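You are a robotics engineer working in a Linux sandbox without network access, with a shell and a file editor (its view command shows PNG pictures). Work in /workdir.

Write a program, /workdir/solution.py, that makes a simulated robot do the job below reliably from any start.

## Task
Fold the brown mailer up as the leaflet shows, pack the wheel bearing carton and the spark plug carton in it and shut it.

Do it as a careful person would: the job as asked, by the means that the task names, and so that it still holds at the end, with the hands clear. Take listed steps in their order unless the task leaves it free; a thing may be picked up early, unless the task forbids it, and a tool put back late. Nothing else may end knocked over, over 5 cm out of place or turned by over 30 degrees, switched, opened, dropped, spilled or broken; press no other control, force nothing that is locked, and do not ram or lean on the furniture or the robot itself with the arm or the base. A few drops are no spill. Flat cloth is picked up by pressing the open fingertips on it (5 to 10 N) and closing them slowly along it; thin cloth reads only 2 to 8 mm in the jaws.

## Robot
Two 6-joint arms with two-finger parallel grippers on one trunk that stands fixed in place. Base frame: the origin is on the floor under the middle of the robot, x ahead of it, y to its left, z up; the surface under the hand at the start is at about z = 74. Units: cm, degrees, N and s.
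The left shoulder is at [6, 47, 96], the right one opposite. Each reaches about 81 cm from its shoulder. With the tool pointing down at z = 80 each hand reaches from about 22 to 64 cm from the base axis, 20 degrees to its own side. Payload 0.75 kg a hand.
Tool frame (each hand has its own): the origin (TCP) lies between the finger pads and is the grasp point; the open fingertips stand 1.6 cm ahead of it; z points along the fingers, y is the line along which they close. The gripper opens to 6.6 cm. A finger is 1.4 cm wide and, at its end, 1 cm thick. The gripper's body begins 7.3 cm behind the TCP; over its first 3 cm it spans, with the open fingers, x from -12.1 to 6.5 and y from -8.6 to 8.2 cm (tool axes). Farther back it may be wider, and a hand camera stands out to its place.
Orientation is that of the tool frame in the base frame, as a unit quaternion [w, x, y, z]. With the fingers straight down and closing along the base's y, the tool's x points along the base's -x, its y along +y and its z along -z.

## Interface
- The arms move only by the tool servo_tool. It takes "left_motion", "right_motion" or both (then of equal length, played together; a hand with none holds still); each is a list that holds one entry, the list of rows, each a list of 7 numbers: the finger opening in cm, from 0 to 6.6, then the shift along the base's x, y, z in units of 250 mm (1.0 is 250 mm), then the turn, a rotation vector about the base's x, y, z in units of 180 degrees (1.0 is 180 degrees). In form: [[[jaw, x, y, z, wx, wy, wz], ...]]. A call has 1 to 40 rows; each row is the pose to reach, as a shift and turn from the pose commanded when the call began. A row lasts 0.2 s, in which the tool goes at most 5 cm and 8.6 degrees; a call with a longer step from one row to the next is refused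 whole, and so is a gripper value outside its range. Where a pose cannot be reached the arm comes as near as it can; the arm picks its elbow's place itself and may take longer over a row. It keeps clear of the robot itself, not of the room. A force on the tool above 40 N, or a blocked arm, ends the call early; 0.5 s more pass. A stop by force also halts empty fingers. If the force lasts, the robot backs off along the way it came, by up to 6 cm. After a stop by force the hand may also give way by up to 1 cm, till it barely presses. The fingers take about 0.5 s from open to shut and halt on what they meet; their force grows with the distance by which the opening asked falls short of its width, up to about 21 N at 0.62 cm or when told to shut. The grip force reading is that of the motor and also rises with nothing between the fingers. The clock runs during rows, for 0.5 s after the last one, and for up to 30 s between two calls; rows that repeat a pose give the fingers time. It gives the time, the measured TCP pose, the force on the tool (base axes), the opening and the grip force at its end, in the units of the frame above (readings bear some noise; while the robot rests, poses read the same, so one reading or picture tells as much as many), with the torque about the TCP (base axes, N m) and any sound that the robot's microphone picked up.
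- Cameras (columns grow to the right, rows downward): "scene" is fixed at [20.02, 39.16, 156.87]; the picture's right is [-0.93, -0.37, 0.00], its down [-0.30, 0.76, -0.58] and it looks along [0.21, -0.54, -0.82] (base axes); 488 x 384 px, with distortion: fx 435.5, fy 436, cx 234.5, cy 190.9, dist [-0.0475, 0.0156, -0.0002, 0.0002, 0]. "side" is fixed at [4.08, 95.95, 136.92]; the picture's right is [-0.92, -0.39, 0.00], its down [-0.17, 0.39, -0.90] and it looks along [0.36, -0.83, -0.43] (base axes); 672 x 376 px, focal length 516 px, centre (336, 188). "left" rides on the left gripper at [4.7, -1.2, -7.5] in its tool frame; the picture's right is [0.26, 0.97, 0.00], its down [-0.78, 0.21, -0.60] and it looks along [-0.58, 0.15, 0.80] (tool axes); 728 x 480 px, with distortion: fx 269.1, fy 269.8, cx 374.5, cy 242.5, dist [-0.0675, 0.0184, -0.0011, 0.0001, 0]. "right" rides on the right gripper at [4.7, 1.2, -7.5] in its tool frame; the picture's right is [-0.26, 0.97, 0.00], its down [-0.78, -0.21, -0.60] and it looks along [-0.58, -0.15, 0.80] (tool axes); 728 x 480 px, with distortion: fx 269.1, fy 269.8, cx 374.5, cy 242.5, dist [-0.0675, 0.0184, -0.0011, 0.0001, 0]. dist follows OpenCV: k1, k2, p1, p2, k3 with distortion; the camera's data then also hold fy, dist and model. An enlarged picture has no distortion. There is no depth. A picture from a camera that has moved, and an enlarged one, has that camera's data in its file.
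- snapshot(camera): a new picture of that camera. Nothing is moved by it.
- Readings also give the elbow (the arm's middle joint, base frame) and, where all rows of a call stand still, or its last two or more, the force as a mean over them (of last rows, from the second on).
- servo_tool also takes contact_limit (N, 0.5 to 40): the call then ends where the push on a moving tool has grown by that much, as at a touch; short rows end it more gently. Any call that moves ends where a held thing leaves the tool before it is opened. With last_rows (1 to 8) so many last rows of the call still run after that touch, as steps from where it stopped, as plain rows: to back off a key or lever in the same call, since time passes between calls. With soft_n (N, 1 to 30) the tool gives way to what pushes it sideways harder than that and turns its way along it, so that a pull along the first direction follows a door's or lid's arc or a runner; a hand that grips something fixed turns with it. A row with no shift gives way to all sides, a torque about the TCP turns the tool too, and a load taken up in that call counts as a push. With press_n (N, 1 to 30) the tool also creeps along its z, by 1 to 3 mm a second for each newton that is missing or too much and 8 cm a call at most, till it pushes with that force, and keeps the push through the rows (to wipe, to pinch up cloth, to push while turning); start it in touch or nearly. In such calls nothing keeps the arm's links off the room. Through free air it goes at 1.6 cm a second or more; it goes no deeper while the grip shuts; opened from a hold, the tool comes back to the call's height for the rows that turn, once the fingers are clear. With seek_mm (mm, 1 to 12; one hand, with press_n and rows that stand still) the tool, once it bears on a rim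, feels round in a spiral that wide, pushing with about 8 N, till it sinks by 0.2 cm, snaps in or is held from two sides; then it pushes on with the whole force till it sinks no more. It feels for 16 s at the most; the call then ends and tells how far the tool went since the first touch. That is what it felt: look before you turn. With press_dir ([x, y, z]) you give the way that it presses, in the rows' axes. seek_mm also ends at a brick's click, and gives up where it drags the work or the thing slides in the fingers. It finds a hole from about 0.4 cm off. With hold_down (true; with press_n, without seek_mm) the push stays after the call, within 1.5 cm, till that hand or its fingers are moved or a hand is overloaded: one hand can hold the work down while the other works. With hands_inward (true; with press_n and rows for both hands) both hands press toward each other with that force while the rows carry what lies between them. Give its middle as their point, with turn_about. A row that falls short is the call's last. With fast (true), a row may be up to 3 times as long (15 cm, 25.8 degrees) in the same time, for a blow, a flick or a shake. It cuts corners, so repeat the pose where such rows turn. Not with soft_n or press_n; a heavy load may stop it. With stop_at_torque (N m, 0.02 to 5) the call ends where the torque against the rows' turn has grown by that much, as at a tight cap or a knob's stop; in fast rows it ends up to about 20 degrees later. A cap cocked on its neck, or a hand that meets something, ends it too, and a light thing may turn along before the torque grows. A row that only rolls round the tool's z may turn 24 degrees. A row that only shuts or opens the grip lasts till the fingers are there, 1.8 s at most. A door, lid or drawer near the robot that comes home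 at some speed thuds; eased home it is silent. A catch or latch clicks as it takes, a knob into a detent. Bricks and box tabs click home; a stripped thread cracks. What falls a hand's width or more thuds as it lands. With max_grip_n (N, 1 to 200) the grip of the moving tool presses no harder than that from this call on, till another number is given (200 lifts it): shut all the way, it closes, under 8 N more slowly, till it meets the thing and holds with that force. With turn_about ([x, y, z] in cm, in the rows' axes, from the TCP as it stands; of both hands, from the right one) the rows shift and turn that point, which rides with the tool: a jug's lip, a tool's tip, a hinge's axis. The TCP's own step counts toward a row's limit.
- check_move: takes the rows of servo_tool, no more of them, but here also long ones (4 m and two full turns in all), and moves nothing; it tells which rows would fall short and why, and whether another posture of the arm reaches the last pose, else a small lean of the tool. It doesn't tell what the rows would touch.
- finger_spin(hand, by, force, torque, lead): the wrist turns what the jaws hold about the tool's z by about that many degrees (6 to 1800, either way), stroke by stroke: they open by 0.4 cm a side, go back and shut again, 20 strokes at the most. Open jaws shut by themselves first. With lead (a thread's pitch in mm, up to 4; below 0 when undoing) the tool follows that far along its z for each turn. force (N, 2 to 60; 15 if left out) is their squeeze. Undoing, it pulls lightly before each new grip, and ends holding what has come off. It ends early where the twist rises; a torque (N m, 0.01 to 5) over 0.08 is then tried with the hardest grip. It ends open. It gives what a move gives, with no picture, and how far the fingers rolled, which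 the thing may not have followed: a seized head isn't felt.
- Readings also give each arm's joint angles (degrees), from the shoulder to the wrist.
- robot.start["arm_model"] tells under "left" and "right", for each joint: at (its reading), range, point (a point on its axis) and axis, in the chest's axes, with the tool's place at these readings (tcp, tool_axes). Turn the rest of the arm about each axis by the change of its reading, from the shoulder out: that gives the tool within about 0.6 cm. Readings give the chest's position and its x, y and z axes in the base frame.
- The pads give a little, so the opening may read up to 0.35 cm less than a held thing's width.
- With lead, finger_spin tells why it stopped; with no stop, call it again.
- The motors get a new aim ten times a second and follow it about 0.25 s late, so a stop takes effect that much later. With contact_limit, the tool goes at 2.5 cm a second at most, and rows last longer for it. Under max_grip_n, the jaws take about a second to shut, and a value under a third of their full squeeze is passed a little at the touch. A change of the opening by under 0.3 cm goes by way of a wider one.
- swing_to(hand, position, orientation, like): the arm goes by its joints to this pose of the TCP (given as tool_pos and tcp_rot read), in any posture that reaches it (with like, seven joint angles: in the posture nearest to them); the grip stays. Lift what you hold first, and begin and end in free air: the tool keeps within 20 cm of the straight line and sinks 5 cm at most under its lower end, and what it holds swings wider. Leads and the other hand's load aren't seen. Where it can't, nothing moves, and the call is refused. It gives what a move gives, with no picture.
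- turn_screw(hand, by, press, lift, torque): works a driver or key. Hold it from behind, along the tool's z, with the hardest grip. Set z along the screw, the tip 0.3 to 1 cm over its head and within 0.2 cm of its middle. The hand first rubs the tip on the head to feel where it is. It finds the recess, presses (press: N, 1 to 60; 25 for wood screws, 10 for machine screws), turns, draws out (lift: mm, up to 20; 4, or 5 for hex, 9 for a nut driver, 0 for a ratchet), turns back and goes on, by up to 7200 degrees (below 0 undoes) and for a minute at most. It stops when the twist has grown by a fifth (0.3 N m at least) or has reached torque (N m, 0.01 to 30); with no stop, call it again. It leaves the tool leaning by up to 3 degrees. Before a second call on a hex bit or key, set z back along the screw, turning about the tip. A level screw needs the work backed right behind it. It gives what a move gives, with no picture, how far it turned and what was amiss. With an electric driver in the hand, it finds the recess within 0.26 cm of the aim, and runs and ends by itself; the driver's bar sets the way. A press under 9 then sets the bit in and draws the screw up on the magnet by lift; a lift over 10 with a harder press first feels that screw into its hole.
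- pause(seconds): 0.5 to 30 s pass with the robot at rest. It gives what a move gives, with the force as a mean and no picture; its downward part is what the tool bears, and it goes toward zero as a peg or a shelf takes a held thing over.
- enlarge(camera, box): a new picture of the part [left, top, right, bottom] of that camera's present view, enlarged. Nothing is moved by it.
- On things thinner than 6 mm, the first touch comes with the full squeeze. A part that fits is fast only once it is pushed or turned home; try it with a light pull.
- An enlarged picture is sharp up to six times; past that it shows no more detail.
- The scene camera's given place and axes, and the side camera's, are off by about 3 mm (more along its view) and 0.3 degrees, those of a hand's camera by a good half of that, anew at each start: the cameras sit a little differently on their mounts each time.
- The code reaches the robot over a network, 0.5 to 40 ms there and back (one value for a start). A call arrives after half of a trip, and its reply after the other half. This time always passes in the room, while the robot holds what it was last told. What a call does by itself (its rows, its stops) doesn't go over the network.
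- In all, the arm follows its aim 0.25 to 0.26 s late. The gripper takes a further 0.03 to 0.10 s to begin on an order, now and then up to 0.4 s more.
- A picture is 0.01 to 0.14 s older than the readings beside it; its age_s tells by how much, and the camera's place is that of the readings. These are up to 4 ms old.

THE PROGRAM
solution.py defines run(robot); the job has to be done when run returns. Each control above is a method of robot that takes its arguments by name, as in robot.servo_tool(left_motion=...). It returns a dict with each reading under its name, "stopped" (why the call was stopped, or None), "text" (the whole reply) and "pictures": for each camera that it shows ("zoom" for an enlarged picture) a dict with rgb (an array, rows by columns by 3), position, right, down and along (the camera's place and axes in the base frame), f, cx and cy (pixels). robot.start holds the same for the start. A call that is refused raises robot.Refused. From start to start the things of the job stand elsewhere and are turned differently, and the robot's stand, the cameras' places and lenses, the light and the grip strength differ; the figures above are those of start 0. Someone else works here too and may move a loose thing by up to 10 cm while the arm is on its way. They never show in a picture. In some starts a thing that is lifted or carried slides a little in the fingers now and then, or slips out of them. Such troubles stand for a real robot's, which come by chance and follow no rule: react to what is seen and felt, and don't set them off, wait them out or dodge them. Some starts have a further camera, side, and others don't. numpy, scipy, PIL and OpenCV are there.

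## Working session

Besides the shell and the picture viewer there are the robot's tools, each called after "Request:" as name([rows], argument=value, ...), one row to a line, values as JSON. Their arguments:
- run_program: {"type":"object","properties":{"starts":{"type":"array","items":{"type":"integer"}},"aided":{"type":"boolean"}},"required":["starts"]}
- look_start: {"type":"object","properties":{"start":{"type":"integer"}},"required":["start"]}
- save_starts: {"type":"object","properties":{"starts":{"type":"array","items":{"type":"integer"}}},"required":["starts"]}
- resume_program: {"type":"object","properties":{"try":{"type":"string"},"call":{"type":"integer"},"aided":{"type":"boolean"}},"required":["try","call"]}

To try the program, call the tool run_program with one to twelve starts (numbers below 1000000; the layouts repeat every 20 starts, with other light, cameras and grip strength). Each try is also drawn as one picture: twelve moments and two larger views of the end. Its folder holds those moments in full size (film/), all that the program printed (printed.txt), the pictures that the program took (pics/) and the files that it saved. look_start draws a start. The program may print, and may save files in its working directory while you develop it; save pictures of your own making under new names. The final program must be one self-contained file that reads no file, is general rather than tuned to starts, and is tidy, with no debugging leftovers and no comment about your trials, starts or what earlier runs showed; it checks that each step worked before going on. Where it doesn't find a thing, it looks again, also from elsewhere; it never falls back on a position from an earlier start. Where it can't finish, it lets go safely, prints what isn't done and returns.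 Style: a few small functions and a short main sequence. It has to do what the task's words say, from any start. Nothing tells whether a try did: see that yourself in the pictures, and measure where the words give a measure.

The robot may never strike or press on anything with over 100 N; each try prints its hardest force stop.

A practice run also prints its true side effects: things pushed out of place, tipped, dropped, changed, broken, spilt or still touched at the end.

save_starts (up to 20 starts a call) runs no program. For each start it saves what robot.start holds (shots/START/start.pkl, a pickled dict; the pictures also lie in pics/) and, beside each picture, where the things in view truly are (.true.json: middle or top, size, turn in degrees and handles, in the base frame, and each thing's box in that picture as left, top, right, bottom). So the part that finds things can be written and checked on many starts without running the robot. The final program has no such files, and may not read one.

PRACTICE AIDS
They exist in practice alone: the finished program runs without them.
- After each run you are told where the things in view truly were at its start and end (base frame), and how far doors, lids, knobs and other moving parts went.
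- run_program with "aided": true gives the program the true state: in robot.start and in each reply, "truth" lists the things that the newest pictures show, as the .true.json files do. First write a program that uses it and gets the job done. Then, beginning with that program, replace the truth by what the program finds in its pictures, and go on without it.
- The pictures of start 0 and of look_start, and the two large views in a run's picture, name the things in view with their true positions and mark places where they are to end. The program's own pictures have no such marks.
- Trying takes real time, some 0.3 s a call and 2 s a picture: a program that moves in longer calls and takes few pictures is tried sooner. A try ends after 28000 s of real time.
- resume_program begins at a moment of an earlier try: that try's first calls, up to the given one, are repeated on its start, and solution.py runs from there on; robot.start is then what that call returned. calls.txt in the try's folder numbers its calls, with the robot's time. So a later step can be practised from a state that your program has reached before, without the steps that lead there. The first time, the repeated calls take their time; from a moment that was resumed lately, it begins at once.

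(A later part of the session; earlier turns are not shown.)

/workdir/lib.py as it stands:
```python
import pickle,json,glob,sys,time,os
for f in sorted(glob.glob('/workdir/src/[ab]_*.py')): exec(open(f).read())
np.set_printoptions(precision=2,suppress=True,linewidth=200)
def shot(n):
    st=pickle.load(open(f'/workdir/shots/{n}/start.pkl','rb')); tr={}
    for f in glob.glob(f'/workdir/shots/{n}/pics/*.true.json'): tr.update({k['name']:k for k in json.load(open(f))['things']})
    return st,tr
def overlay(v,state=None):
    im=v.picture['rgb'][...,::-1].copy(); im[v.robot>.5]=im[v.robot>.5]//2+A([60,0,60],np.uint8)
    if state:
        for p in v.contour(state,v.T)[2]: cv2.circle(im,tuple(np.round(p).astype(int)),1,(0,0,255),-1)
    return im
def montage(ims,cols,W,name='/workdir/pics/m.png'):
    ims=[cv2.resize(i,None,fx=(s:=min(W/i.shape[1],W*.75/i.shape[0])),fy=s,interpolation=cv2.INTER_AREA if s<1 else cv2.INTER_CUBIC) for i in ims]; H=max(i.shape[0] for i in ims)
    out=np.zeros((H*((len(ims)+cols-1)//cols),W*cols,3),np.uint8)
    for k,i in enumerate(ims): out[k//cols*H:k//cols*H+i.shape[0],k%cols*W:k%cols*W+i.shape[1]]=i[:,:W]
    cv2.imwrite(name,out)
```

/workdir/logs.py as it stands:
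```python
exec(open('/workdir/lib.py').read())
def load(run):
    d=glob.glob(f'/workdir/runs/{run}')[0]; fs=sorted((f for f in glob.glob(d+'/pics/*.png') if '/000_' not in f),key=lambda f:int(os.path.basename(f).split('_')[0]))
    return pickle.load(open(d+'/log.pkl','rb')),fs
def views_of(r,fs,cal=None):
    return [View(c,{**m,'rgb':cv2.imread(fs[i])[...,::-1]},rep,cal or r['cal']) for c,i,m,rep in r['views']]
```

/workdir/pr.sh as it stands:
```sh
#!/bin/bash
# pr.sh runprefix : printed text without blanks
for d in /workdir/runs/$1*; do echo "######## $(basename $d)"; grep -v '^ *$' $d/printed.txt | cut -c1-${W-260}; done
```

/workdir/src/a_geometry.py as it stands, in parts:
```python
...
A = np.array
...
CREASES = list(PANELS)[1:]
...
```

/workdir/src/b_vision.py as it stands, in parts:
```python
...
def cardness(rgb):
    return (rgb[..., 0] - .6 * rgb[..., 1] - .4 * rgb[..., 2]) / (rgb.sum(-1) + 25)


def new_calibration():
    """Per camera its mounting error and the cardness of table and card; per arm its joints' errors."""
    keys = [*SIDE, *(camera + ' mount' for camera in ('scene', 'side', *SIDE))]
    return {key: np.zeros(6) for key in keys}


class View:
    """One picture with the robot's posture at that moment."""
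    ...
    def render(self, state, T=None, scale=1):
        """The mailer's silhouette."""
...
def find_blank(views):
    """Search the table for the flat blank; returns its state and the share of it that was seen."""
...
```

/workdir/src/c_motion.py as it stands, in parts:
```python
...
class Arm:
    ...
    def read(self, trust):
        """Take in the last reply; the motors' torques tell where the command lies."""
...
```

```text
truly, parts that move: brown mailer front wall turns from 90 (shut) to 0 (open) degrees: 0 at the start, 0 to 142.4 on the way, 83 at the end; brown mailer left front ear turns from 90 (shut) to 0 (open) degrees: -0 at the start, -5 to 140.6 on the way, 89.3 at the end; brown mailer left outer wall turns from 90 (shut) to 0 (open) degrees: -0 at the start, -1.4 to 90.4 on the way, 89.6 at the end; brown mailer back wall turns from 90 (shut) to 0 (open) degrees: -0 at the start, -0.7 to 151 on the way, 91.3 at the end; brown mailer left wall top turns from 90 (shut) to 0 (open) degrees: -0 at the start, -0.2 to 103.5 on the way, 93.1 at the end; brown mailer left back ear turns from 90 (shut) to 0 (open) degrees: 0 at the start, -24.9 to 138.9 on the way, 89.4 at the end; brown mailer left inner wall turns from 90 (shut) to 0 (open) degrees: -0 at the start, -0 to 108 on the way, 86.2 at the end; brown mailer right front ear turns from 90 (shut) to 0 (open) degrees: -0 at the start, -5.8 to 150.3 on the way, 89.3 at the end
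/7N/j6.6] tuck=88 lid=91 yaw=-88 
  look a97 t1304 [] x=37.1 y=1.1 
The mailer is packed and shut.

start 56: the program ran to its end; ended at 1261 s after 784 calls; force stops 0; side effects: none; picture: runs/054_start56/film.png
truly, at the start (base frame, cm): brown mailer middle [39.8, 0.0, 74.1], turned 40.0 degrees; wheel bearing carton middle [50.5, -17.5, 74.8], turned 149.0 degrees; brown mailer inside top [39.6, 0.3, 74.2], turned 40.0 degrees; spark plug carton middle [26.1, -23.6, 75.0], turned -95.0 degrees; brown mailer left back ear middle [27.2, -1.0, 74.1], turned to 0.0 degrees (shut 90.0, open 0.0); brown mailer back wall middle [35.0, 5.8, 74.1], turned to -0.0 degrees (shut 90.0, open 0.0); brown mailer left lid wing middle [22.6, 5.1, 74.1], turned to 0.0 degrees (shut 90.0, open 0.0); brown mailer lid middle [30.2, 11.5, 74.1], turned to -0.0 degrees (shut 90.0, open 0.0); brown mailer left outer wall middle [31.0, -7.4, 74.1], turned to -0.0 degrees (shut 90.0, open 0.0); brown mailer left wall top middle [28.6, -9.5, 74.1], turned to -0.0 degrees (shut 90.0, open 0.0); brown mailer tuck flap middle [25.6, 16.9, 74.1], turned to -0.0 degrees (shut 90.0, open 0.0); brown mailer left inner wall middle [26.2, -11.5, 74.1], turned to -0.0 degrees (shut 90.0, open 0.0); brown mailer right back ear middle [43.0, 12.3, 74.1], turned to 0.0 degrees (shut 90.0, open 0.0); brown mailer left front ear middle [36.7, -12.3, 74.1], turned to -0.0 degrees (shut 90.0, open 0.0); brown mailer right lid wing middle [37.7, 17.9, 74.1], turned to 0.0 degrees (shut 90.0, open 0.0); brown mailer front wall middle [44.7, -5.7, 74.1], turned to 0.0 degrees (shut 90.0, open 0.0)
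truly, at the end (base frame, cm): brown mailer middle [37.5, 0.7, 74.1], turned -88.0 degrees; wheel bearing carton middle [36.8, -3.7, 75.0], turned -87.0 degrees; brown mailer inside top [37.9, 0.7, 74.2], turned -88.0 degrees; spark plug carton middle [39.2, 3.3, 75.2], turned -84.0 degrees; brown mailer left wall top middle [37.2, 9.1, 80.0], turned to 89.6 degrees (shut 90.0, open 0.0); brown mailer right wall top middle [37.8, -7.7, 80.0], turned to 87.7 degrees (shut 90.0, open 0.0); brown mailer left outer wall middle [37.2, 9.3, 77.1], turned to 89.5 degrees (shut 90.0, open 0.0); brown mailer left lid wing middle [37.3, 8.3, 77.6], turned to 93.0 degrees (shut 90.0, open 0.0); brown mailer left front ear middle [34.2, 8.9, 77.1], turned to 89.3 degrees (shut 90.0, open 0.0); brown mailer left inner wall middle [37.2, 8.8, 77.1], turned to 89.7 degrees (shut 90.0, open 0.0); brown mailer left back ear middle [39.7, 9.2, 76.8], turned to 89.4 degrees (shut 90.0, open 0.0); brown mailer right front ear middle [34.8, -7.8, 77.1], turned to 89.3 degrees (shut 90.0, open 0.0); brown mailer right outer wall middle [37.8, -7.9, 77.1], turned to 89.5 degrees (shut 90.0, open 0.0); brown mailer right lid wing middle [37.9, -7.0, 77.6], turned to 91.4 degrees (shut 90.0, open 0.0); brown mailer right inner wall middle [37.8, -7.4, 77.1], turned to 91.6 degrees (shut 90.0, open 0.0); brown mailer right back ear middle [40.4, -7.5, 76.8], turned to 89.4 degrees (shut 90.0, open 0.0)
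truly, parts that move: brown mailer left back ear turns from 90 (shut) to 0 (open) degrees: 0 at the start, -27.6 to 139.6 on the way, 89.4 at the end; brown mailer back wall turns from 90 (shut) to 0 (open) degrees: -0 at the start, -0.5 to 152.1 on the way, 91.1 at the end; brown mailer left lid wing turns from 90 (shut) to 0 (open) degrees: 0 at the start, -1.2 to 156.4 on the way, 93 at the end; brown mailer lid turns from 90 (shut) to 0 (open) degrees: -0 at the start, -2.5 to 91.5 on the way, 91.5 at the end; brown mailer left outer wall turns from 90 (shut) to 0 (open) degrees: -0 at the start, -1.5 to 90.4 on the way, 89.5 at the end; brown mailer left wall top turns from 90 (shut) to 0 (open) degrees: -0 at the start, -0.8 to 103.3 on the way, 89.6 at the end; brown mailer tuck flap turns from 90 (shut) to 0 (open) degrees: -0 at the start, -1.3 to 114.9 on the way, 87.9 at the end; brown mailer left inner wall turns from 90 (shut) to 0 (open) degrees: -0 at the start, -0 to 108.8 on the way, 89.7 at the end
front=82 tuck=88 x=37.4 yaw=-88 
  look a98 t1260 [] lid=86 Rbe=96 
The mailer is packed and shut.
```

```bash
cd /workdir; cp -r src dev2/src_054; cat /tmp/vs1.txt | tail -32; for d in runs/054*; do echo "## $(basename $d)"; grep -v '^ *$' $d/printed.txt | awk '/^=====/{s=$2; next} /heard: click/{next} /^[A-Za-z]|TEXT|!|None/{print s":"$0}' | grep -v '![LR]be=-1[0-9]$' | sed -E 's/ +/ /g; s/\[[lr][^]]*\]//; s/\[\]//' | cut -c1-170 | head -14; done
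```

```text
== 052_start20 n=52 before 18 now 0 mean ag 0.939 cpu 2.4
221 67 roll_side[1] -1 3 ag0.78 e0.3
221 91 roll_side[1] -1 3 ag0.79 e0.2
221 103 roll_side[1] -1 3 ag0.79 e0.3
== 052_start21 n=66 before 10 now 3 mean ag 0.927 cpu 3.1
222 81 roll_side[1] 0 16 ag0.94 e0.2 tuck:1>-13(0) Rout:47>119(73) Rtop:1>0(65)
222 94 roll_side[1] 0 16 ag0.93 e0.1 Rout:118>120(71) Rtop:0>0(82)
222 101 roll_side[1] 0 16 ag0.95 e0.2 Rout:119>120(80) Rtop:0>0(74)
222 112 roll_side[1] -1 3 ag0.88 e0.1 Rout:90>86(66)
222 113 roll_side[1] 0 16 ag0.95 e0.1 Rtop:90>87(80)
== 052_start22 n=88 before 28 now 5 mean ag 0.942 cpu 2.1
226 82 roll_side[-1] 1 3 ag0.56 e1.1 lid:0>-9(0) front:87>69(86) back:91>81(73)
== 052_start26 n=48 before 16 now 1 mean ag 0.920 cpu 3.3
== 052_start28 n=48 before 14 now 0 mean ag 0.942 cpu 2.4
230 90 roll_side[1] 0 16 ag0.92 e0.2 Rwin:9>52(79)
230 102 roll_side[1] 0 16 ag0.93 e0.1 Rtop:89>88(93)
== 052_start30 n=84 before 20 now 2 mean ag 0.931 cpu 2.7
== 052_start31 n=62 before 12 now 0 mean ag 0.947 cpu 1.8
== 052_start37 n=60 before 16 now 0 mean ag 0.934 cpu 2.4
== 052_start39 n=47 before 13 now 0 mean ag 0.935 cpu 3.0
## 054_start41
1:set_aside ['wheel bearing carton']: the carton is not in the fingers
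4:raise_front : the right wing crease stands at 1 degrees
9: look a92 t778  Lfe=90 Lbe=90 Rbe=89 !Lbe=83
10: look a89 t818  Lout=48 !Lbe=83
11: look a92 t882  front=97 Lout=82 Rbe=89 x=38.1 !front=86
15: carton wheel None [36.9, -2.9, 75.0]
19:The mailer is packed and shut.
## 054_start43
9: look a95 t610  back=77 lid=1 Lbe=91 !Lbe=82
10: look a93 t648  Lout=46 !Lbe=82
11: look a94 t674  Lbe=91 !Lbe=83
11: TEXT t692 ['stopped in row 3 (left hand): the held thing left the tool; the commanded pose is now the measured one']
19:The mailer is packed and shut.
## 054_start44
6: look a89 t461  !Lout=0
7: look a93 t538  Lout=6 Rbe=90 !Rbe=81
8: look a93 t551  !Rbe=81
8: look a92 t561  !Rbe=81
8: look a89 t569  x=37.5 y=-4.0 !Rbe=81
8: look a90 t606  Ltop=-12 Lfe=90 Rbe=90 !Rbe=81
9: look a90 t643  Ltop=-11 Lbe=90 Rbe=89 !Rbe=81
10: look a88 t684  Lout=47 Ltop=2 !Rbe=80
11: look a92 t713  Linn=4 Lwin=1 Rbe=89 !Rbe=80
11: look a88 t754  Rbe=89 !Rbe=80
12: look a93 t771  x=37.7 !Rbe=80
12: look a92 t795  y=0.6 yaw=-90 !Rbe=80
12: look a90 t831  Rout=48 !Rbe=81
13: look a90 t861  back=86 Rbe=89 !Rbe=81
## 054_start45
19:The mailer is packed and shut.
## 054_start47
7: look a95 t499  Rbe=90 !Rbe=77
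8: look a93 t511  x=37.8 !Rbe=77
8: look a92 t521  !Rbe=77
8: look a92 t529  y=-3.9 !Rbe=77
8: look a91 t566  Lfe=90 Rbe=90 y=-3.9 !Rbe=77
9: look a92 t603  Lbe=90 Rbe=90 !Rbe=77 !Lbe=82
10: look a86 t642  Lout=47 !Rbe=77 !Lbe=82
11: look a87 t671  Rbe=90 y=-3.9 !Rbe=77
11: look a91 t706  Rbe=90 !Rbe=77
12: look a93 t724  x=37.8 !Rbe=77
12: look a89 t743  y=0.7 !Rbe=77
12: look a89 t783  Rout=46 !Rbe=79
13: look a85 t812  Rout=44 Rbe=90 !Rbe=81
13: TEXT t833 ['stopped in row 3 (right hand): the held thing left the tool; the commanded pose is now the measured one']
## 054_start48
5: look a92 t396  front=75 back=91 Lwin=-6 Rbe=-13 x=34.2 y=-1.7 yaw=-79 !Lwin=1
11: TEXT t674 ['stopped in row 11 (left hand): the force on the tool passed its limit at 40 N (the readings are from after the stop); the commanded pose is now the measur
11:roll_side [-1]: the tab has not clicked home
14: look a93 t938  x=37.7 y=1.1 !Rwin=61
19:The mailer is packed and shut.
## 054_start49
0:survey : the mailer was not found
0: look a65 t15  back=-4 Rfe=-9 Rbe=-8 Rwin=-5 x=32.1 y=5.4 yaw=-63 e-0.6,0.7,0 !Rfe=-0
14: look a93 t820  !Rwin=62
14:pack ['wheel bearing carton']: the carton is not in the fingers
14: look a94 t846  Ltop=87 Rwin=40 !Rwin=62
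15: carton wheel None [36.5, -3.5, 75.0]
19:The mailer is packed and shut.
## 054_start51
15: carton wheel None [36.4, -3.2, 75.0]
19:The mailer is packed and shut.
## 054_start52
1: carton wheel None [47.1, -28.4, 74.8]
1: carton wheel None [47.1, -28.4, 74.8]
9: look a90 t585  Lfe=90 Lbe=88 !Lfe=82
13: TEXT t797 ['stopped in row 3 (right hand): the held thing left the tool; the commanded pose is now the measured one']
15: carton wheel None [37.8, -3.8, 75.0]
19:The mailer is packed and shut.
## 054_start53
9: look a94 t594  Lbe=90 Rbe=90 x=38.3 y=-4.2 !Lbe=80
10: look a94 t630  back=83 Lout=46 Linn=11 yaw=-91 !Lbe=80
13: TEXT t804 ['stopped in row 3 (right hand): the held thing left the tool; the commanded pose is now the measured one']
14: look a94 t837  !Rwin=61
19:The mailer is packed and shut.
## 054_start55
1:set_aside ['wheel bearing carton']: the carton is not in the fingers
9: look a94 t709  Lfe=90 Lbe=90 Rbe=90 x=37.9 y=-3.8 !Lbe=82
10: look a93 t745  Lout=45 !Lbe=82
13: TEXT t917 ['stopped in row 40 (right hand): the held thing left the tool; the commanded pose is now the measured one']
13: TEXT t918 ['stopped in row 3 (right hand): the held thing left the tool; the commanded pose is now the measured one']
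19:The mailer is packed and shut.
## 054_start56
11: TEXT t780 ['stopped in row 3 (left hand): the held thing left the tool; the commanded pose is now the measured one']
14: look a93 t932  x=37.8 !Rwin=61
19:The mailer is packed and shut.
```

View /workdir/runs/054_start48/film.png

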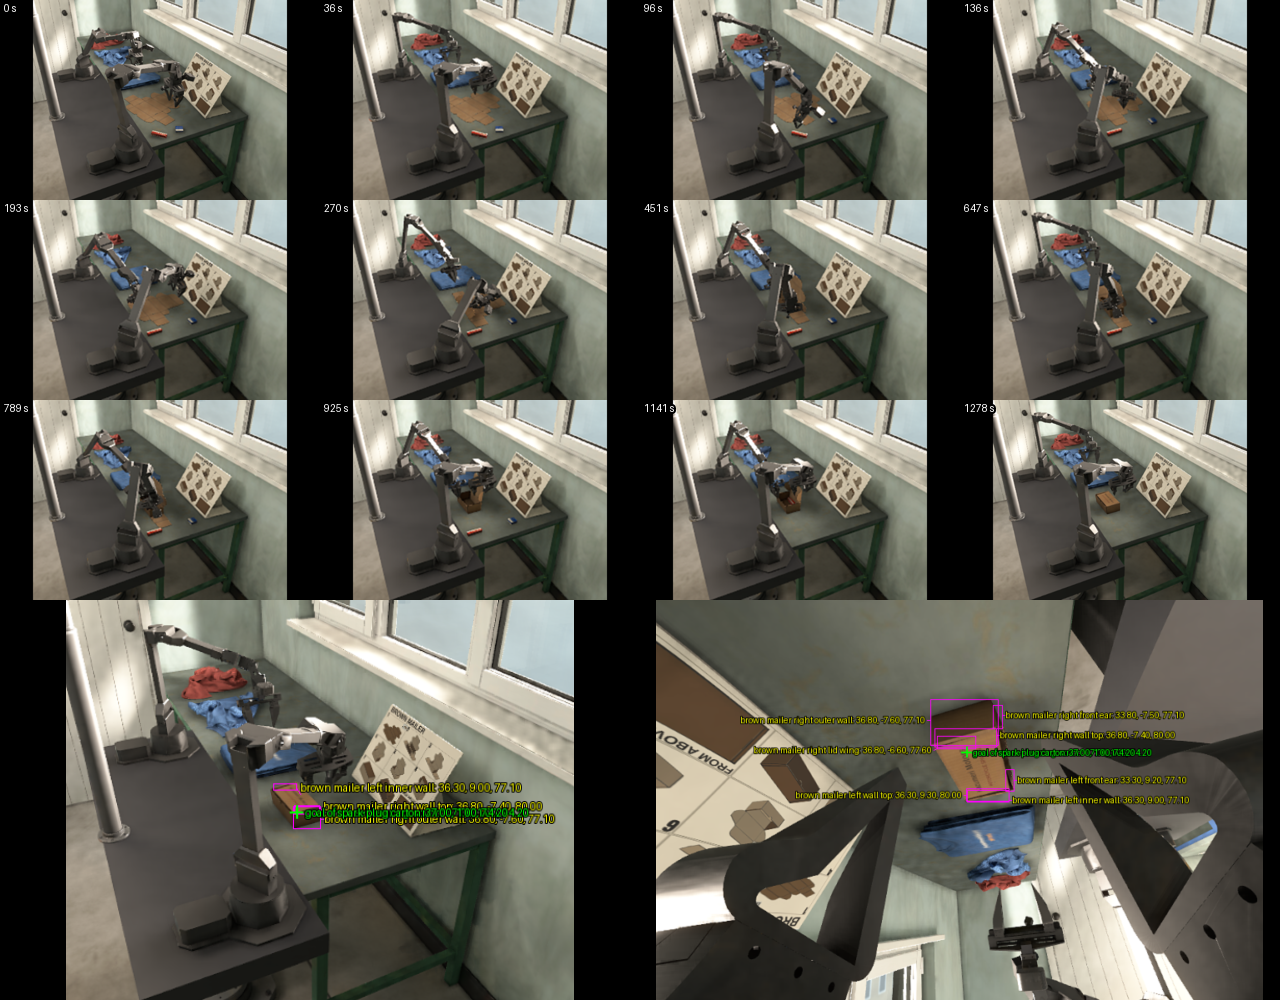

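```bash
cd /workdir && grep -h '# survey' runs/05[024]*/printed.txt | awk '{printf "%s/%s ", $3,$4}'; echo; W=170 ./pr.sh 054_start41 | sed -n '/===== 4/,/===== 5/p' | cut -c1-150; W=170 ./pr.sh 054_start48 | sed -n '/===== 11/,/===== 12/p'; W=170 ./pr.sh 054_start49 | head -12; for d in runs/05[024]*; do echo -n "$(basename $d | cut -c3,10-):$(sed -n '/===== 4/,/===== 5/p' $d/printed.txt | grep -c look) "; done
```

```text
0.82619846/0.99 0.87172085/0.97 0.863263/0.98 0.8284548/0.98 0.80546814/0.95 0.78164667/0.95 0.8874804/0.98 0.82635605/0.97 0.8413334/0.96 0.8078356/0.98 0.8868456/0.98 0.71498746/0.98 0.74089444/0.99 0.8257361/0.99 0.77405345/0.98 0.83367383/0.98 0.75667995/0.96 0.73851717/0.99 0.80937445/0.96 0.8902744/0.98 0.8420651/0.96 0.7208653/0.99 0.8565494/0.98 0.9065694/0.98 0.82031876/0.98 0.8668558/0.98 0.8159383/0.97 0.85781145/0.97 0.86758244/0.95 0.85597444/0.99 0.337259/0.97 0.8464938/0.97 0.8780741/0.98 0.9040631/0.97 0.855949/0.98 0.8238935/0.99 
===== 4 raise_front[] call 158 t192
  look a95 t192 [l0.1/8N/j0.0 r0.2/9N/j0.0]  
  look a95 t197 [l0.7/16N/j0.0 r0.2/7N/j0.0]  
  look a95 t202 [l1.3/22N/j0.0 r0.2/8N/j0.0] x=36.0 y=-0.3 
  look a95 t217 [l1.3/15N/j0.0 r0.3/8N/j6.6]  
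  look a95 t230 [l1.3/13N/j0.0 r0.1/9N/j6.6] x=36.5 y=-0.6 
  look a95 t244 [l1.3/12N/j0.0 r0.3/8N/j6.6]  
  look a95 t258 [l1.3/12N/j0.0 r0.2/9N/j6.6] yaw=-89 
  look a95 t272 [l1.3/13N/j0.0 r0.1/8N/j6.6] x=36.8 
  look a95 t285 [l1.3/12N/j0.0 r0.2/8N/j6.6] y=-1.1 
  look a95 t299 [l1.3/13N/j0.0 r0.2/9N/j6.6]  
  look a95 t312 [l1.3/12N/j0.0 r0.3/8N/j6.6]  
raise_front []: the right wing crease stands at 1 degrees
  look a97 t332 [] x=36.5 yaw=-86 
===== 4 raise_front[] call 276 t332
  look a97 t332 []  
  look a96 t340 [l0.8/14N/j0.0]  
  look a96 t345 [l1.3/21N/j0.0] x=36.9 y=-1.4 
  look a95 t361 [l1.3/13N/j0.0 r0.2/9N/j6.6] Rwin=39 
  look a96 t365 [l0.1/6N/j0.0 r0.2/6N/j6.6]  
  look a97 t399 [l0.1/9N/j0.0] front=12 
  look a96 t402 [l0.2/13N/j0.0]  
  .pinched t423 [l1.2/10N/j0.0 r0.2/8N/j0.3] front=64 x=37.6 y=-1.7 yaw=-84 
  .top t429 [l0.6/12N/j0.0 r0.6/21N/j0.1] front=141 Rfe=-5 y=-2.2 yaw=-91 
  look a96 t460 [] front=84 Rfe=-1 x=37.1 yaw=-85 
===== 5 raise_back[] call 354 t460
===== 11 roll_side[-1] call 358 t622
  .pushed t633 [l0.2/15N/j0.0 r0.7/11N/j0.1] back=92 Lwin=5 x=37.1 
  .released t641 [l0.2/14N/j0.0 r0.7/11N/j0.1] lid=2 y=-4.1 
  look a95 t647 [r0.7/11N/j0.1] Lwin=1 x=38.0 yaw=-90 
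  .before t653 [l0.1/5N/j0.0 r0.7/11N/j0.1] x=37.2 
  .down 12 t668 [l1.1/22N/j0.7 r0.7/12N/j0.1] Lout=90 Ltop=82 back=80 Linn=99 x=37.5 
  TEXT t674 ['stopped in row 11 (left hand): the force on the tool passed its limit at 40 N (the readings are from after the stop); the commanded pose is now the measured
  .down 20 t674 [l0.0/5N/j0.6 r0.7/3N/j0.1]  
  .top pressed t682 [l1.5/20N/j0.0 r0.7/3N/j0.1] y=-4.5 
  .top pressed t686 [l1.5/23N/j0.0 r0.7/4N/j0.1] Ltop=86 Linn=94 
  look a94 t695 [r0.7/1N/j0.1] Ltop=90 x=38.4 
roll_side [-1]: the tab has not clicked home
  look a97 t710 []  
===== 11 roll_side[-1] call 418 t710
  look a97 t722 [r0.4/6N/j3.0]  
  look a96 t728 [r0.8/17N/j0.1] x=37.8 y=-3.7 
  .pushed t738 [l0.3/14N/j0.0 r0.8/13N/j0.1] Ltop=81 back=90 Linn=98 Lwin=8 x=37.0 
  .released t747 [l0.3/13N/j0.0 r0.8/13N/j0.1] back=83 Lwin=4 
  look a95 t753 [r0.8/12N/j0.1] Ltop=90 Linn=90 x=37.9 
  .pushed t763 [l0.1/15N/j0.0 r0.8/12N/j0.1] Ltop=80 back=91 Linn=99 x=37.1 
  .released t771 [l0.0/13N/j0.0 r0.8/12N/j0.1]  
  look a94 t777 [r0.8/12N/j0.1] Ltop=90 Linn=90 x=37.9 
  .before t784 [l0.6/14N/j5.5 r0.8/11N/j0.1] Ltop=80 Linn=99 x=37.1 
  TEXT t794 ['heard: click']
  .down 12 t794 [l1.2/22N/j0.6 r0.8/14N/j0.1] Ltop=89 Linn=91 
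  look a96 t803 [r0.8/12N/j0.1] x=38.1 
===== 12 raise_side[1] call 480 t803
######## 054_start49
===== 0 survey[] call 0 t0
survey []: the mailer was not found
  look a65 t15 [] back=-4 Rfe=-9 Rbe=-8 Rwin=-5 x=32.1 y=5.4 yaw=-63 e-0.6,0.7,0 !Rfe=-0
===== 0 survey[] call 14 t15
  survey error [0.95 0.02 0.04]
  # survey 0.337259 0.97 33.64 4.73 -63.69 {'left': array([-0.2 ,  0.08, -0.17,  0.4 , -2.26, -1.29]), 'right': array([ 0.67, -0.03, -0.1 , -0.96, -3.43,  2.07]), 'scene 
===== 1 set_aside['wheel bearing carton'] call 46 t69
  carton wheel [ 54.88 -20.72] err [0.03 0.16] -1 z 74.8 
  carton spark [ 31.4  -25.28] err [0.05 0.1 ] 1 z 75.0 
  carton wheel [ 54.9  -20.78] err [0.05 0.1 ] 0 z 74.8 
  # gripped wheel bearing carton 4.18
021:12 023:9 024:11 025:9 027:9 029:11 032:9 033:9 034:11 035:9 036:11 037:13 220:10 221:10 222:10 225:9 226:11 228:9 230:15 231:10 234:12 237:11 238:9 239:11 441:20 443:12 444:9 445:9 447:9 448:9 449:9 451:9 452:9 453:10 455:14 456:9 
```

```bash
cd /workdir && cat > /tmp/s49.py <<'EOF'
exec(open('/workdir/logs.py').read())
L,fs=load('054_start49'); r=L[0]; vs=views_of(r,fs,new_calibration())[:4]
print([v.camera for v in vs]); st,seen=find_blank(vs); print(st['x'],st['y'],st['yaw'],seen)
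for v in vs:
    m=v.render(st); c=cardness(v.rgb); ring=(v.robot==0)&(cv2.dilate(m,np.ones((25,25)))>cv2.dilate(m,np.ones((7,7))))
    print(v.camera,'median %.3f table %.3f card %.3f'%(np.median(c),np.median(c[ring]),np.median(c[(cv2.erode(m,np.ones((5,5)))>0)&(v.robot==0)])))
montage([overlay(v,st) for v in vs]+[cv2.cvtColor((v.card*255).astype('u1'),cv2.COLOR_GRAY2BGR) for v in vs],4,380)
EOF
python3 /tmp/s49.py
```

```text
['scene', 'side', 'left', 'right']
32.0 5.0 -63.0 0.36727542
scene median -0.015 table -0.023 card 0.051
side median 0.041 table 0.027 card 0.111
left median 0.044 table 0.031 card 0.125
right median 0.027 table 0.013 card 0.090
```

View /workdir/pics/m.png

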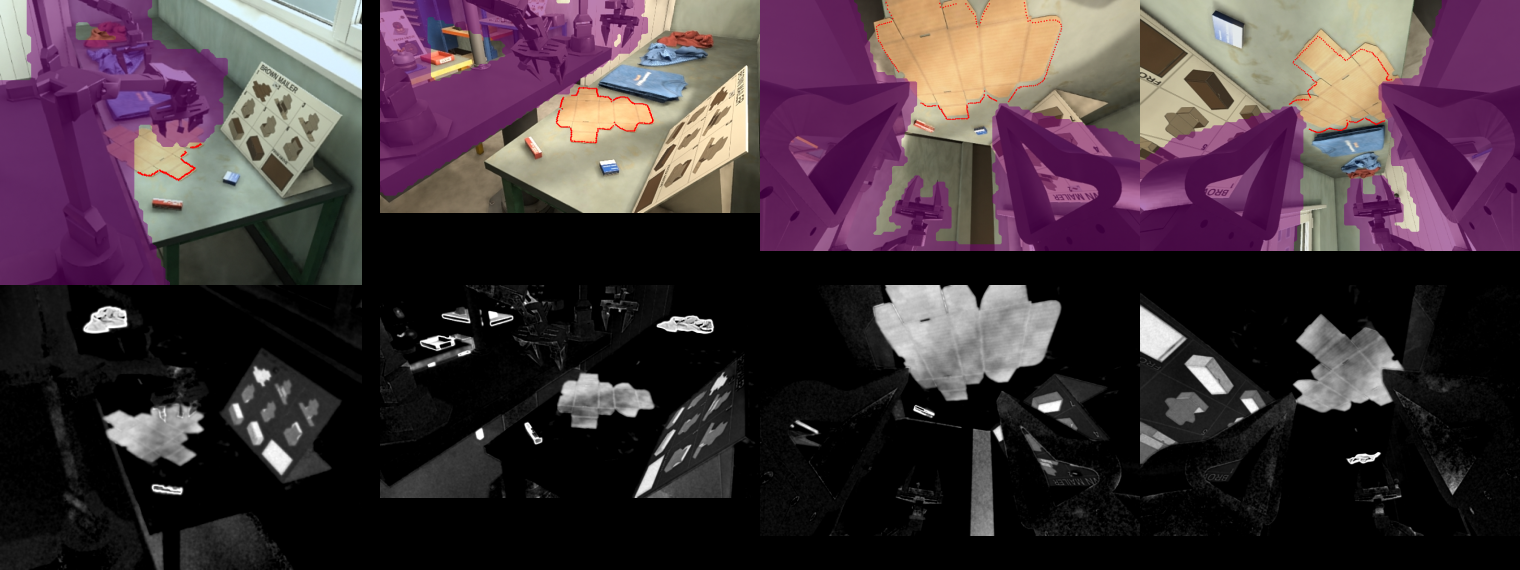

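Request:
save_starts(starts=[1000,1001,1002,1003,1004,1005,1006,1007,1008,1009,1010,1011,1012,1013,1014,1015,1016,1017,1018,1019])

```text
shots/1000: start.pkl, pics/000_scene.true.json, pics/000_right.true.json, pics/000_left.true.json, pics/000_side.true.json
shots/1001: start.pkl, pics/000_scene.true.json, pics/000_right.true.json, pics/000_left.true.json, pics/000_side.true.json
shots/1002: start.pkl, pics/000_scene.true.json, pics/000_right.true.json, pics/000_left.true.json, pics/000_side.true.json
shots/1003: start.pkl, pics/000_scene.true.json, pics/000_right.true.json, pics/000_left.true.json, pics/000_side.true.json
shots/1004: start.pkl, pics/000_scene.true.json, pics/000_right.true.json, pics/000_left.true.json, pics/000_side.true.json
shots/1005: start.pkl, pics/000_scene.true.json, pics/000_right.true.json, pics/000_left.true.json, pics/000_side.true.json
shots/1006: start.pkl, pics/000_scene.true.json, pics/000_right.true.json, pics/000_left.true.json, pics/000_side.true.json
shots/1007: start.pkl, pics/000_scene.true.json, pics/000_right.true.json, pics/000_left.true.json, pics/000_side.true.json
shots/1008: start.pkl, pics/000_scene.true.json, pics/000_right.true.json, pics/000_left.true.json, pics/000_side.true.json
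shots/1009: start.pkl, pics/000_scene.true.json, pics/000_right.true.json, pics/000_left.true.json, pics/000_side.true.json
shots/1010: start.pkl, pics/000_scene.true.json, pics/000_right.true.json, pics/000_left.true.json, pics/000_side.true.json
shots/1011: start.pkl, pics/000_scene.true.json, pics/000_right.true.json, pics/000_left.true.json, pics/000_side.true.json
shots/1012: start.pkl, pics/000_scene.true.json, pics/000_right.true.json, pics/000_left.true.json, pics/000_side.true.json
shots/1013: start.pkl, pics/000_scene.true.json, pics/000_right.true.json, pics/000_left.true.json, pics/000_side.true.json
shots/1014: start.pkl, pics/000_scene.true.json, pics/000_right.true.json, pics/000_left.true.json, pics/000_side.true.json
shots/1015: start.pkl, pics/000_scene.true.json, pics/000_right.true.json, pics/000_left.true.json, pics/000_side.true.json
shots/1016: start.pkl, pics/000_scene.true.json, pics/000_right.true.json, pics/000_left.true.json, pics/000_side.true.json
shots/1017: start.pkl, pics/000_scene.true.json, pics/000_right.true.json, pics/000_left.true.json, pics/000_side.true.json
shots/1018: start.pkl, pics/000_scene.true.json, pics/000_right.true.json, pics/000_left.true.json, pics/000_side.true.json
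shots/1019: start.pkl, pics/000_scene.true.json, pics/000_right.true.json, pics/000_left.true.json, pics/000_side.true.json
```

Request:
save_starts(starts=[2000,2001,2002,2003,2004,2005,2006,2007,2008,2009,2010,2011,2012,2013,2014,2015,2016,2017,2018,2019])

```text
shots/2000: start.pkl, pics/000_scene.true.json, pics/000_right.true.json, pics/000_left.true.json, pics/000_side.true.json
shots/2001: start.pkl, pics/000_scene.true.json, pics/000_right.true.json, pics/000_left.true.json, pics/000_side.true.json
shots/2002: start.pkl, pics/000_scene.true.json, pics/000_right.true.json, pics/000_left.true.json, pics/000_side.true.json
shots/2003: start.pkl, pics/000_scene.true.json, pics/000_right.true.json, pics/000_left.true.json, pics/000_side.true.json
shots/2004: start.pkl, pics/000_scene.true.json, pics/000_right.true.json, pics/000_left.true.json, pics/000_side.true.json
shots/2005: start.pkl, pics/000_scene.true.json, pics/000_right.true.json, pics/000_left.true.json, pics/000_side.true.json
shots/2006: start.pkl, pics/000_scene.true.json, pics/000_right.true.json, pics/000_left.true.json, pics/000_side.true.json
shots/2007: start.pkl, pics/000_scene.true.json, pics/000_right.true.json, pics/000_left.true.json, pics/000_side.true.json
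shots/2008: start.pkl, pics/000_scene.true.json, pics/000_right.true.json, pics/000_left.true.json, pics/000_side.true.json
shots/2009: start.pkl, pics/000_scene.true.json, pics/000_right.true.json, pics/000_left.true.json, pics/000_side.true.json
shots/2010: start.pkl, pics/000_scene.true.json, pics/000_right.true.json, pics/000_left.true.json, pics/000_side.true.json
shots/2011: start.pkl, pics/000_scene.true.json, pics/000_right.true.json, pics/000_left.true.json, pics/000_side.true.json
shots/2012: start.pkl, pics/000_scene.true.json, pics/000_right.true.json, pics/000_left.true.json, pics/000_side.true.json
shots/2013: start.pkl, pics/000_scene.true.json, pics/000_right.true.json, pics/000_left.true.json, pics/000_side.true.json
shots/2014: start.pkl, pics/000_scene.true.json, pics/000_right.true.json, pics/000_left.true.json, pics/000_side.true.json
shots/2015: start.pkl, pics/000_scene.true.json, pics/000_right.true.json, pics/000_left.true.json, pics/000_side.true.json
shots/2016: start.pkl, pics/000_scene.true.json, pics/000_right.true.json, pics/000_left.true.json, pics/000_side.true.json
shots/2017: start.pkl, pics/000_scene.true.json, pics/000_right.true.json, pics/000_left.true.json, pics/000_side.true.json
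shots/2018: start.pkl, pics/000_scene.true.json, pics/000_right.true.json, pics/000_left.true.json, pics/000_side.true.json
shots/2019: start.pkl, pics/000_scene.true.json, pics/000_right.true.json, pics/000_left.true.json, pics/000_side.true.json
```

Request:
save_starts(starts=[3000,3001,3002,3003,3004,3005,3006,3007,3008,3009,3010,3011,3012,3013,3014,3015,3016,3017,3018,3019])

```text
shots/3000: start.pkl, pics/000_scene.true.json, pics/000_right.true.json, pics/000_left.true.json, pics/000_side.true.json
shots/3001: start.pkl, pics/000_scene.true.json, pics/000_right.true.json, pics/000_left.true.json, pics/000_side.true.json
shots/3002: start.pkl, pics/000_scene.true.json, pics/000_right.true.json, pics/000_left.true.json, pics/000_side.true.json
shots/3003: start.pkl, pics/000_scene.true.json, pics/000_right.true.json, pics/000_left.true.json, pics/000_side.true.json
shots/3004: start.pkl, pics/000_scene.true.json, pics/000_right.true.json, pics/000_left.true.json, pics/000_side.true.json
shots/3005: start.pkl, pics/000_scene.true.json, pics/000_right.true.json, pics/000_left.true.json, pics/000_side.true.json
shots/3006: start.pkl, pics/000_scene.true.json, pics/000_right.true.json, pics/000_left.true.json, pics/000_side.true.json
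shots/3007: start.pkl, pics/000_scene.true.json, pics/000_right.true.json, pics/000_left.true.json, pics/000_side.true.json
shots/3008: start.pkl, pics/000_scene.true.json, pics/000_right.true.json, pics/000_left.true.json, pics/000_side.true.json
shots/3009: start.pkl, pics/000_scene.true.json, pics/000_right.true.json, pics/000_left.true.json, pics/000_side.true.json
shots/3010: start.pkl, pics/000_scene.true.json, pics/000_right.true.json, pics/000_left.true.json, pics/000_side.true.json
shots/3011: start.pkl, pics/000_scene.true.json, pics/000_right.true.json, pics/000_left.true.json, pics/000_side.true.json
shots/3012: start.pkl, pics/000_scene.true.json, pics/000_right.true.json, pics/000_left.true.json, pics/000_side.true.json
shots/3013: start.pkl, pics/000_scene.true.json, pics/000_right.true.json, pics/000_left.true.json, pics/000_side.true.json
shots/3014: start.pkl, pics/000_scene.true.json, pics/000_right.true.json, pics/000_left.true.json, pics/000_side.true.json
shots/3015: start.pkl, pics/000_scene.true.json, pics/000_right.true.json, pics/000_left.true.json, pics/000_side.true.json
shots/3016: start.pkl, pics/000_scene.true.json, pics/000_right.true.json, pics/000_left.true.json, pics/000_side.true.json
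shots/3017: start.pkl, pics/000_scene.true.json, pics/000_right.true.json, pics/000_left.true.json, pics/000_side.true.json
shots/3018: start.pkl, pics/000_scene.true.json, pics/000_right.true.json, pics/000_left.true.json, pics/000_side.true.json
shots/3019: start.pkl, pics/000_scene.true.json, pics/000_right.true.json, pics/000_left.true.json, pics/000_side.true.json
```

```bash
cd /workdir && cat > /tmp/col.py <<'EOF'
exec(open('/workdir/lib.py').read())
rows=[]; noside=[]
for n in [*range(20),*range(1000,1020),*range(2000,2020),*range(3000,3020)]:
    st,tr=shot(n); cal=new_calibration()
    if 'side' not in st['pictures']: noside.append(n)
    m=tr['brown mailer']; state=dict(dict.fromkeys(CREASES,0.),x=m['centre'][0],y=m['centre'][1],yaw=m['yaw'])
    for c,p in st['pictures'].items():
        v=View(c,p,st,cal); mask=v.render(state); col=cardness(v.rgb); free=v.robot==0
        t=col[free & (cv2.dilate(mask, np.ones((35, 35))) > cv2.dilate(mask, np.ones((15, 15))))]; k=col[free & (cv2.erode(mask, np.ones((9, 9))) > 0)]
        if min(len(t),len(k))>200: rows.append((n,c,np.median(k)-np.median(col),np.median(k)-np.median(t),np.median(t)-np.median(col),v.rgb.mean(),(v.rgb[...,0][mask>0]>250).mean()))
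print('noside',noside)
for c in ('scene','side','left','right'):
    R=A([r[2:] for r in rows if r[1]==c]); print(c,len(R)); print(np.percentile(R,[0,5,50,95,100],axis=0).T.round(3).tolist())
print([(r[0],r[1],round(r[3],3)) for r in sorted(rows,key=lambda r:r[3])[:14]])
print([(r[0],r[1],round(r[5])) for r in sorted(rows,key=lambda r:r[5])[:8]])
EOF
python3 /tmp/col.py; ls runs/*/pics/000_side.png | wc -l; ls runs/*/pics/000_scene.png | wc -l
```

```text
noside []
scene 80
[[0.071, 0.086, 0.1, 0.115, 0.122], [0.074, 0.105, 0.111, 0.121, 0.167], [-0.048, -0.024, -0.012, -0.003, 0.03], [89.835, 96.689, 109.911, 131.486, 140.52], [0.0, 0.0, 0.0, 0.062, 0.394]]
side 80
[[0.061, 0.082, 0.099, 0.117, 0.12], [0.065, 0.1, 0.111, 0.12, 0.121], [-0.03, -0.026, -0.01, -0.002, 0.003], [78.28, 92.854, 113.73, 135.458, 158.061], [0.0, 0.0, 0.0, 0.069, 0.351]]
left 80
[[0.053, 0.077, 0.093, 0.108, 0.111], [0.063, 0.096, 0.107, 0.116, 0.12], [-0.032, -0.025, -0.014, -0.005, 0.001], [70.182, 84.96, 105.052, 127.761, 143.808], [0.0, 0.0, 0.0, 0.111, 0.524]]
right 79
[[0.042, 0.067, 0.089, 0.105, 0.113], [0.004, 0.018, 0.107, 0.117, 0.122], [-0.039, -0.033, -0.019, 0.074, 0.086], [76.877, 80.658, 103.92, 126.024, 142.019], [0.0, 0.0, 0.0, 0.167, 0.67]]
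[(3014, 'right', np.float32(0.004)), (2014, 'right', np.float32(0.006)), (14, 'right', np.float32(0.008)), (1014, 'right', np.float32(0.012)), (15, 'right', np.float32(0.019)), (3013, 'right', np.float32(0.019)), (13, 'right', np.float32(0.023)), (1013, 'right', np.float32(0.037)), (13, 'left', np.float32(0.063)), (1013, 'side', np.float32(0.065)), (1013, 'left', np.float32(0.065)), (2002, 'left', np.float32(0.066)), (3015, 'right', np.float32(0.07)), (1013, 'scene', np.float32(0.074))]
[(2000, 'left', 70), (16, 'left', 70), (2011, 'left', 77), (2008, 'right', 77), (2, 'right', 78), (8, 'side', 78), (1001, 'right', 80), (3015, 'right', 80)]
50
50
```

```bash
cd /workdir && for d in runs/05[024]*; do echo -n "$(basename $d | cut -c3,10-):$(sed -n '/===== 4/,/===== 5/p' $d/printed.txt | grep look | grep -c 'j6.6\]' ) "; done; echo; for r in 054_start55 052_start30 050_start37; do W=130 ./pr.sh $r | sed -n '/===== 3/,/===== 5/p' | grep -v '^  \.' | head -24; done;  W=130 ./pr.sh 054_start41 | sed -n '/===== 3/,/===== 4/p'; grep -h "survey" runs/054_start41/printed.txt | cut -c1-260
```

```text
021:5 023:3 024:5 025:3 027:3 029:4 032:3 033:3 034:5 035:3 036:5 037:7 220:4 221:4 222:4 225:3 226:5 228:3 230:9 231:4 234:5 237:5 238:3 239:5 441:10 443:6 444:3 445:3 447:3 448:3 449:3 451:3 452:3 453:4 455:8 456:3 
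===== 3 align[0.8] call 101 t142
  look a95 t142 [r0.4/7N/j4.2]  
  look a93 t146 [l0.2/18N/j0.0 r0.2/15N/j0.0]  
  look a96 t157 [l0.2/7N/j0.0 r0.1/8N/j0.0] x=37.5 y=0.0 yaw=-100 
  # heights 0.08 -0.08
  look a95 t159 [l0.2/12N/j0.0 r0.3/14N/j0.0]  
  look a96 t167 [l0.1/8N/j0.0 r0.3/8N/j0.0] x=36.2 yaw=-92 
  # heights 0.09 -0.08
  look a95 t170 [l0.2/13N/j0.0 r0.2/6N/j0.0] y=0.3 
  look a96 t179 [l0.1/8N/j0.0 r0.3/9N/j0.0] x=35.6 y=0.0 yaw=-90 
  # heights 0.06 -0.11
===== 4 raise_front[] call 144 t179
  look a96 t179 [l0.1/8N/j0.0 r0.3/9N/j0.0]  
  look a94 t184 [l0.4/5N/j0.0 r0.3/7N/j0.0]  
  look a94 t189 [l1.2/22N/j0.0 r0.3/7N/j0.0] x=36.0 
  look a95 t204 [l1.2/17N/j0.0 r0.0/8N/j6.6] y=-0.4 
  look a94 t217 [l1.2/13N/j0.0 r0.3/7N/j6.6] x=36.4 
  look a94 t231 [l1.2/12N/j0.0 r0.3/8N/j6.6]  
  look a94 t245 [l1.2/12N/j0.0 r0.1/7N/j6.6] x=36.7 y=-0.8 yaw=-88 
  look a94 t259 [l1.2/11N/j0.0 r0.3/9N/j6.6]  
  look a94 t273 [l1.2/12N/j0.0 r0.2/8N/j6.6]  
  look a94 t286 [l1.2/12N/j0.0 r0.1/8N/j6.6] Rwin=38 x=37.1 y=-1.1 
  look a96 t290 [l0.2/5N/j0.0 r0.1/8N/j6.6] x=36.7 yaw=-85 
  look a97 t324 [l0.2/7N/j0.0] front=12 
===== 3 align[0.8] call 108 t138
  look a96 t138 [r0.4/7N/j4.2]  
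  look a92 t143 [l0.2/14N/j0.0 r0.6/11N/j0.0]  
  look a96 t155 [l0.2/8N/j0.0 r0.4/8N/j0.0] x=40.0 y=3.5 yaw=146 
  # heights 0.26 0.07
  look a94 t158 [l0.2/14N/j0.0 r0.3/16N/j0.0]  
  look a96 t169 [l0.2/8N/j0.0 r0.3/8N/j0.0] x=39.3 y=4.4 yaw=179 
  # heights 0.27 0.1
  look a95 t172 [l0.4/16N/j0.0 r0.3/14N/j0.0]  
  look a96 t181 [l0.3/7N/j0.0 r0.2/8N/j0.0] x=38.6 y=3.6 yaw=201 
  # heights 0.33 0.09
  look a95 t184 [l0.3/14N/j0.0 r0.3/13N/j0.0]  
  look a97 t194 [l0.2/8N/j0.0 r0.3/7N/j0.0] x=35.6 y=2.7 yaw=233 
  # heights 0.28 0.09
  look a95 t197 [l0.4/13N/j0.0 r0.4/6N/j0.0]  
  look a96 t207 [l0.2/8N/j0.0 r0.3/7N/j0.0] x=35.1 y=1.1 yaw=264 
  # heights 0.25 0.11
  look a95 t210 [l0.2/6N/j0.0 r0.2/4N/j0.0]  
  look a96 t218 [l0.2/8N/j0.0 r0.3/6N/j0.0] x=35.5 y=0.5 yaw=269 
  # heights 0.18 0.14
===== 4 raise_front[] call 190 t218
  look a96 t218 [l0.2/8N/j0.0 r0.3/6N/j0.0]  
  look a95 t223 [l0.7/14N/j0.0 r0.3/8N/j0.0]  
  look a92 t229 [l1.1/19N/j0.0 r0.3/8N/j0.0]  
===== 3 align[0.8] call 69 t105
  look a94 t105 [l0.0/2N/j6.6 r0.2/9N/j4.2] x=42.2 y=11.2 yaw=-159 
  look a94 t110 [l0.1/15N/j0.0 r0.1/14N/j0.0]  
  look a95 t121 [l0.3/8N/j0.0 r0.4/7N/j0.0] x=37.2 y=3.9 yaw=-136 
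  # heights -0.0 0.06
  look a95 t124 [l0.2/6N/j0.0 r0.3/7N/j0.0]  
  look a97 t134 [l0.3/8N/j0.0 r0.4/8N/j0.0] x=36.4 y=2.4 yaw=-118 
  # heights 0.04 0.06
  look a95 t137 [l0.3/14N/j0.0 r0.1/6N/j0.0]  
  look a96 t147 [l0.1/8N/j0.0 r0.3/8N/j0.0] x=36.9 y=1.4 yaw=-101 
  # heights 0.03 0.08
  look a94 t150 [l0.3/13N/j0.0 r0.2/7N/j0.0]  
  look a96 t158 [l0.2/8N/j0.0 r0.3/8N/j0.0] x=35.8 y=0.7 yaw=-93 
  # heights 0.07 0.12
  look a95 t162 [l0.1/5N/j0.0 r0.2/6N/j0.0]  
  look a96 t170 [l0.1/8N/j0.0 r0.2/8N/j0.0] y=0.1 yaw=-91 
  # heights 0.04 0.11
===== 4 raise_front[] call 138 t170
  look a95 t170 [l0.1/8N/j0.0 r0.2/8N/j0.0]  
  look a94 t176 [l0.8/17N/j0.0 r0.2/7N/j0.0]  
  look a93 t182 [l1.3/21N/j0.0 r0.2/6N/j0.0]  
  look a94 t196 [l1.3/14N/j0.0 r0.3/7N/j6.6] x=36.3 y=-0.2 
  look a93 t210 [l1.3/13N/j0.0 r0.2/7N/j6.6]  
  look a93 t224 [l1.3/12N/j0.0 r0.2/7N/j6.6]  
===== 3 align[0.8] call 102 t141
  look a96 t141 [r0.1/9N/j4.2]  
  look a95 t145 [l0.1/15N/j0.0 r0.3/16N/j0.0]  
  look a96 t155 [l0.1/8N/j0.0 r0.2/9N/j0.0] x=38.1 y=3.4 yaw=-132 
  # heights -0.02 0.09
  look a94 t158 [l0.1/15N/j0.0 r0.1/6N/j0.0]  
  look a96 t169 [l0.3/8N/j0.0 r0.2/9N/j0.0] x=35.9 y=1.4 yaw=-97 
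  # heights -0.04 0.08
  look a94 t172 [l0.2/6N/j0.0 r0.1/19N/j0.0]  
  look a95 t180 [l0.3/7N/j0.0 r0.1/8N/j0.0] y=0.9 yaw=-93 
  # heights -0.01 0.11
  look a95 t184 [l0.2/6N/j0.0 r0.1/5N/j0.0]  
  look a95 t192 [l0.1/8N/j0.0 r0.2/9N/j0.0] x=35.6 y=0.1 yaw=-91 
  # heights -0.01 0.09
===== 4 raise_front[] call 158 t192
===== 0 survey[] call 0 t0
  survey error [ 0.12 -0.19 -0.01]
  # survey 0.82031876 0.98 41.62 6.68 -152.42 {'left': array([-0.73, -0.13, -0.04,  2.57, -0.22,  2.84]), 'right': array([ 0.67,  0.75, -0.66, -2.36,  0.18, -2.61]), 'scene mount': array([ 0.05, -0.06,  0.02,  0.1 ,  0.1 , -0.02]), 'side mount': array([ 0.14, 
```

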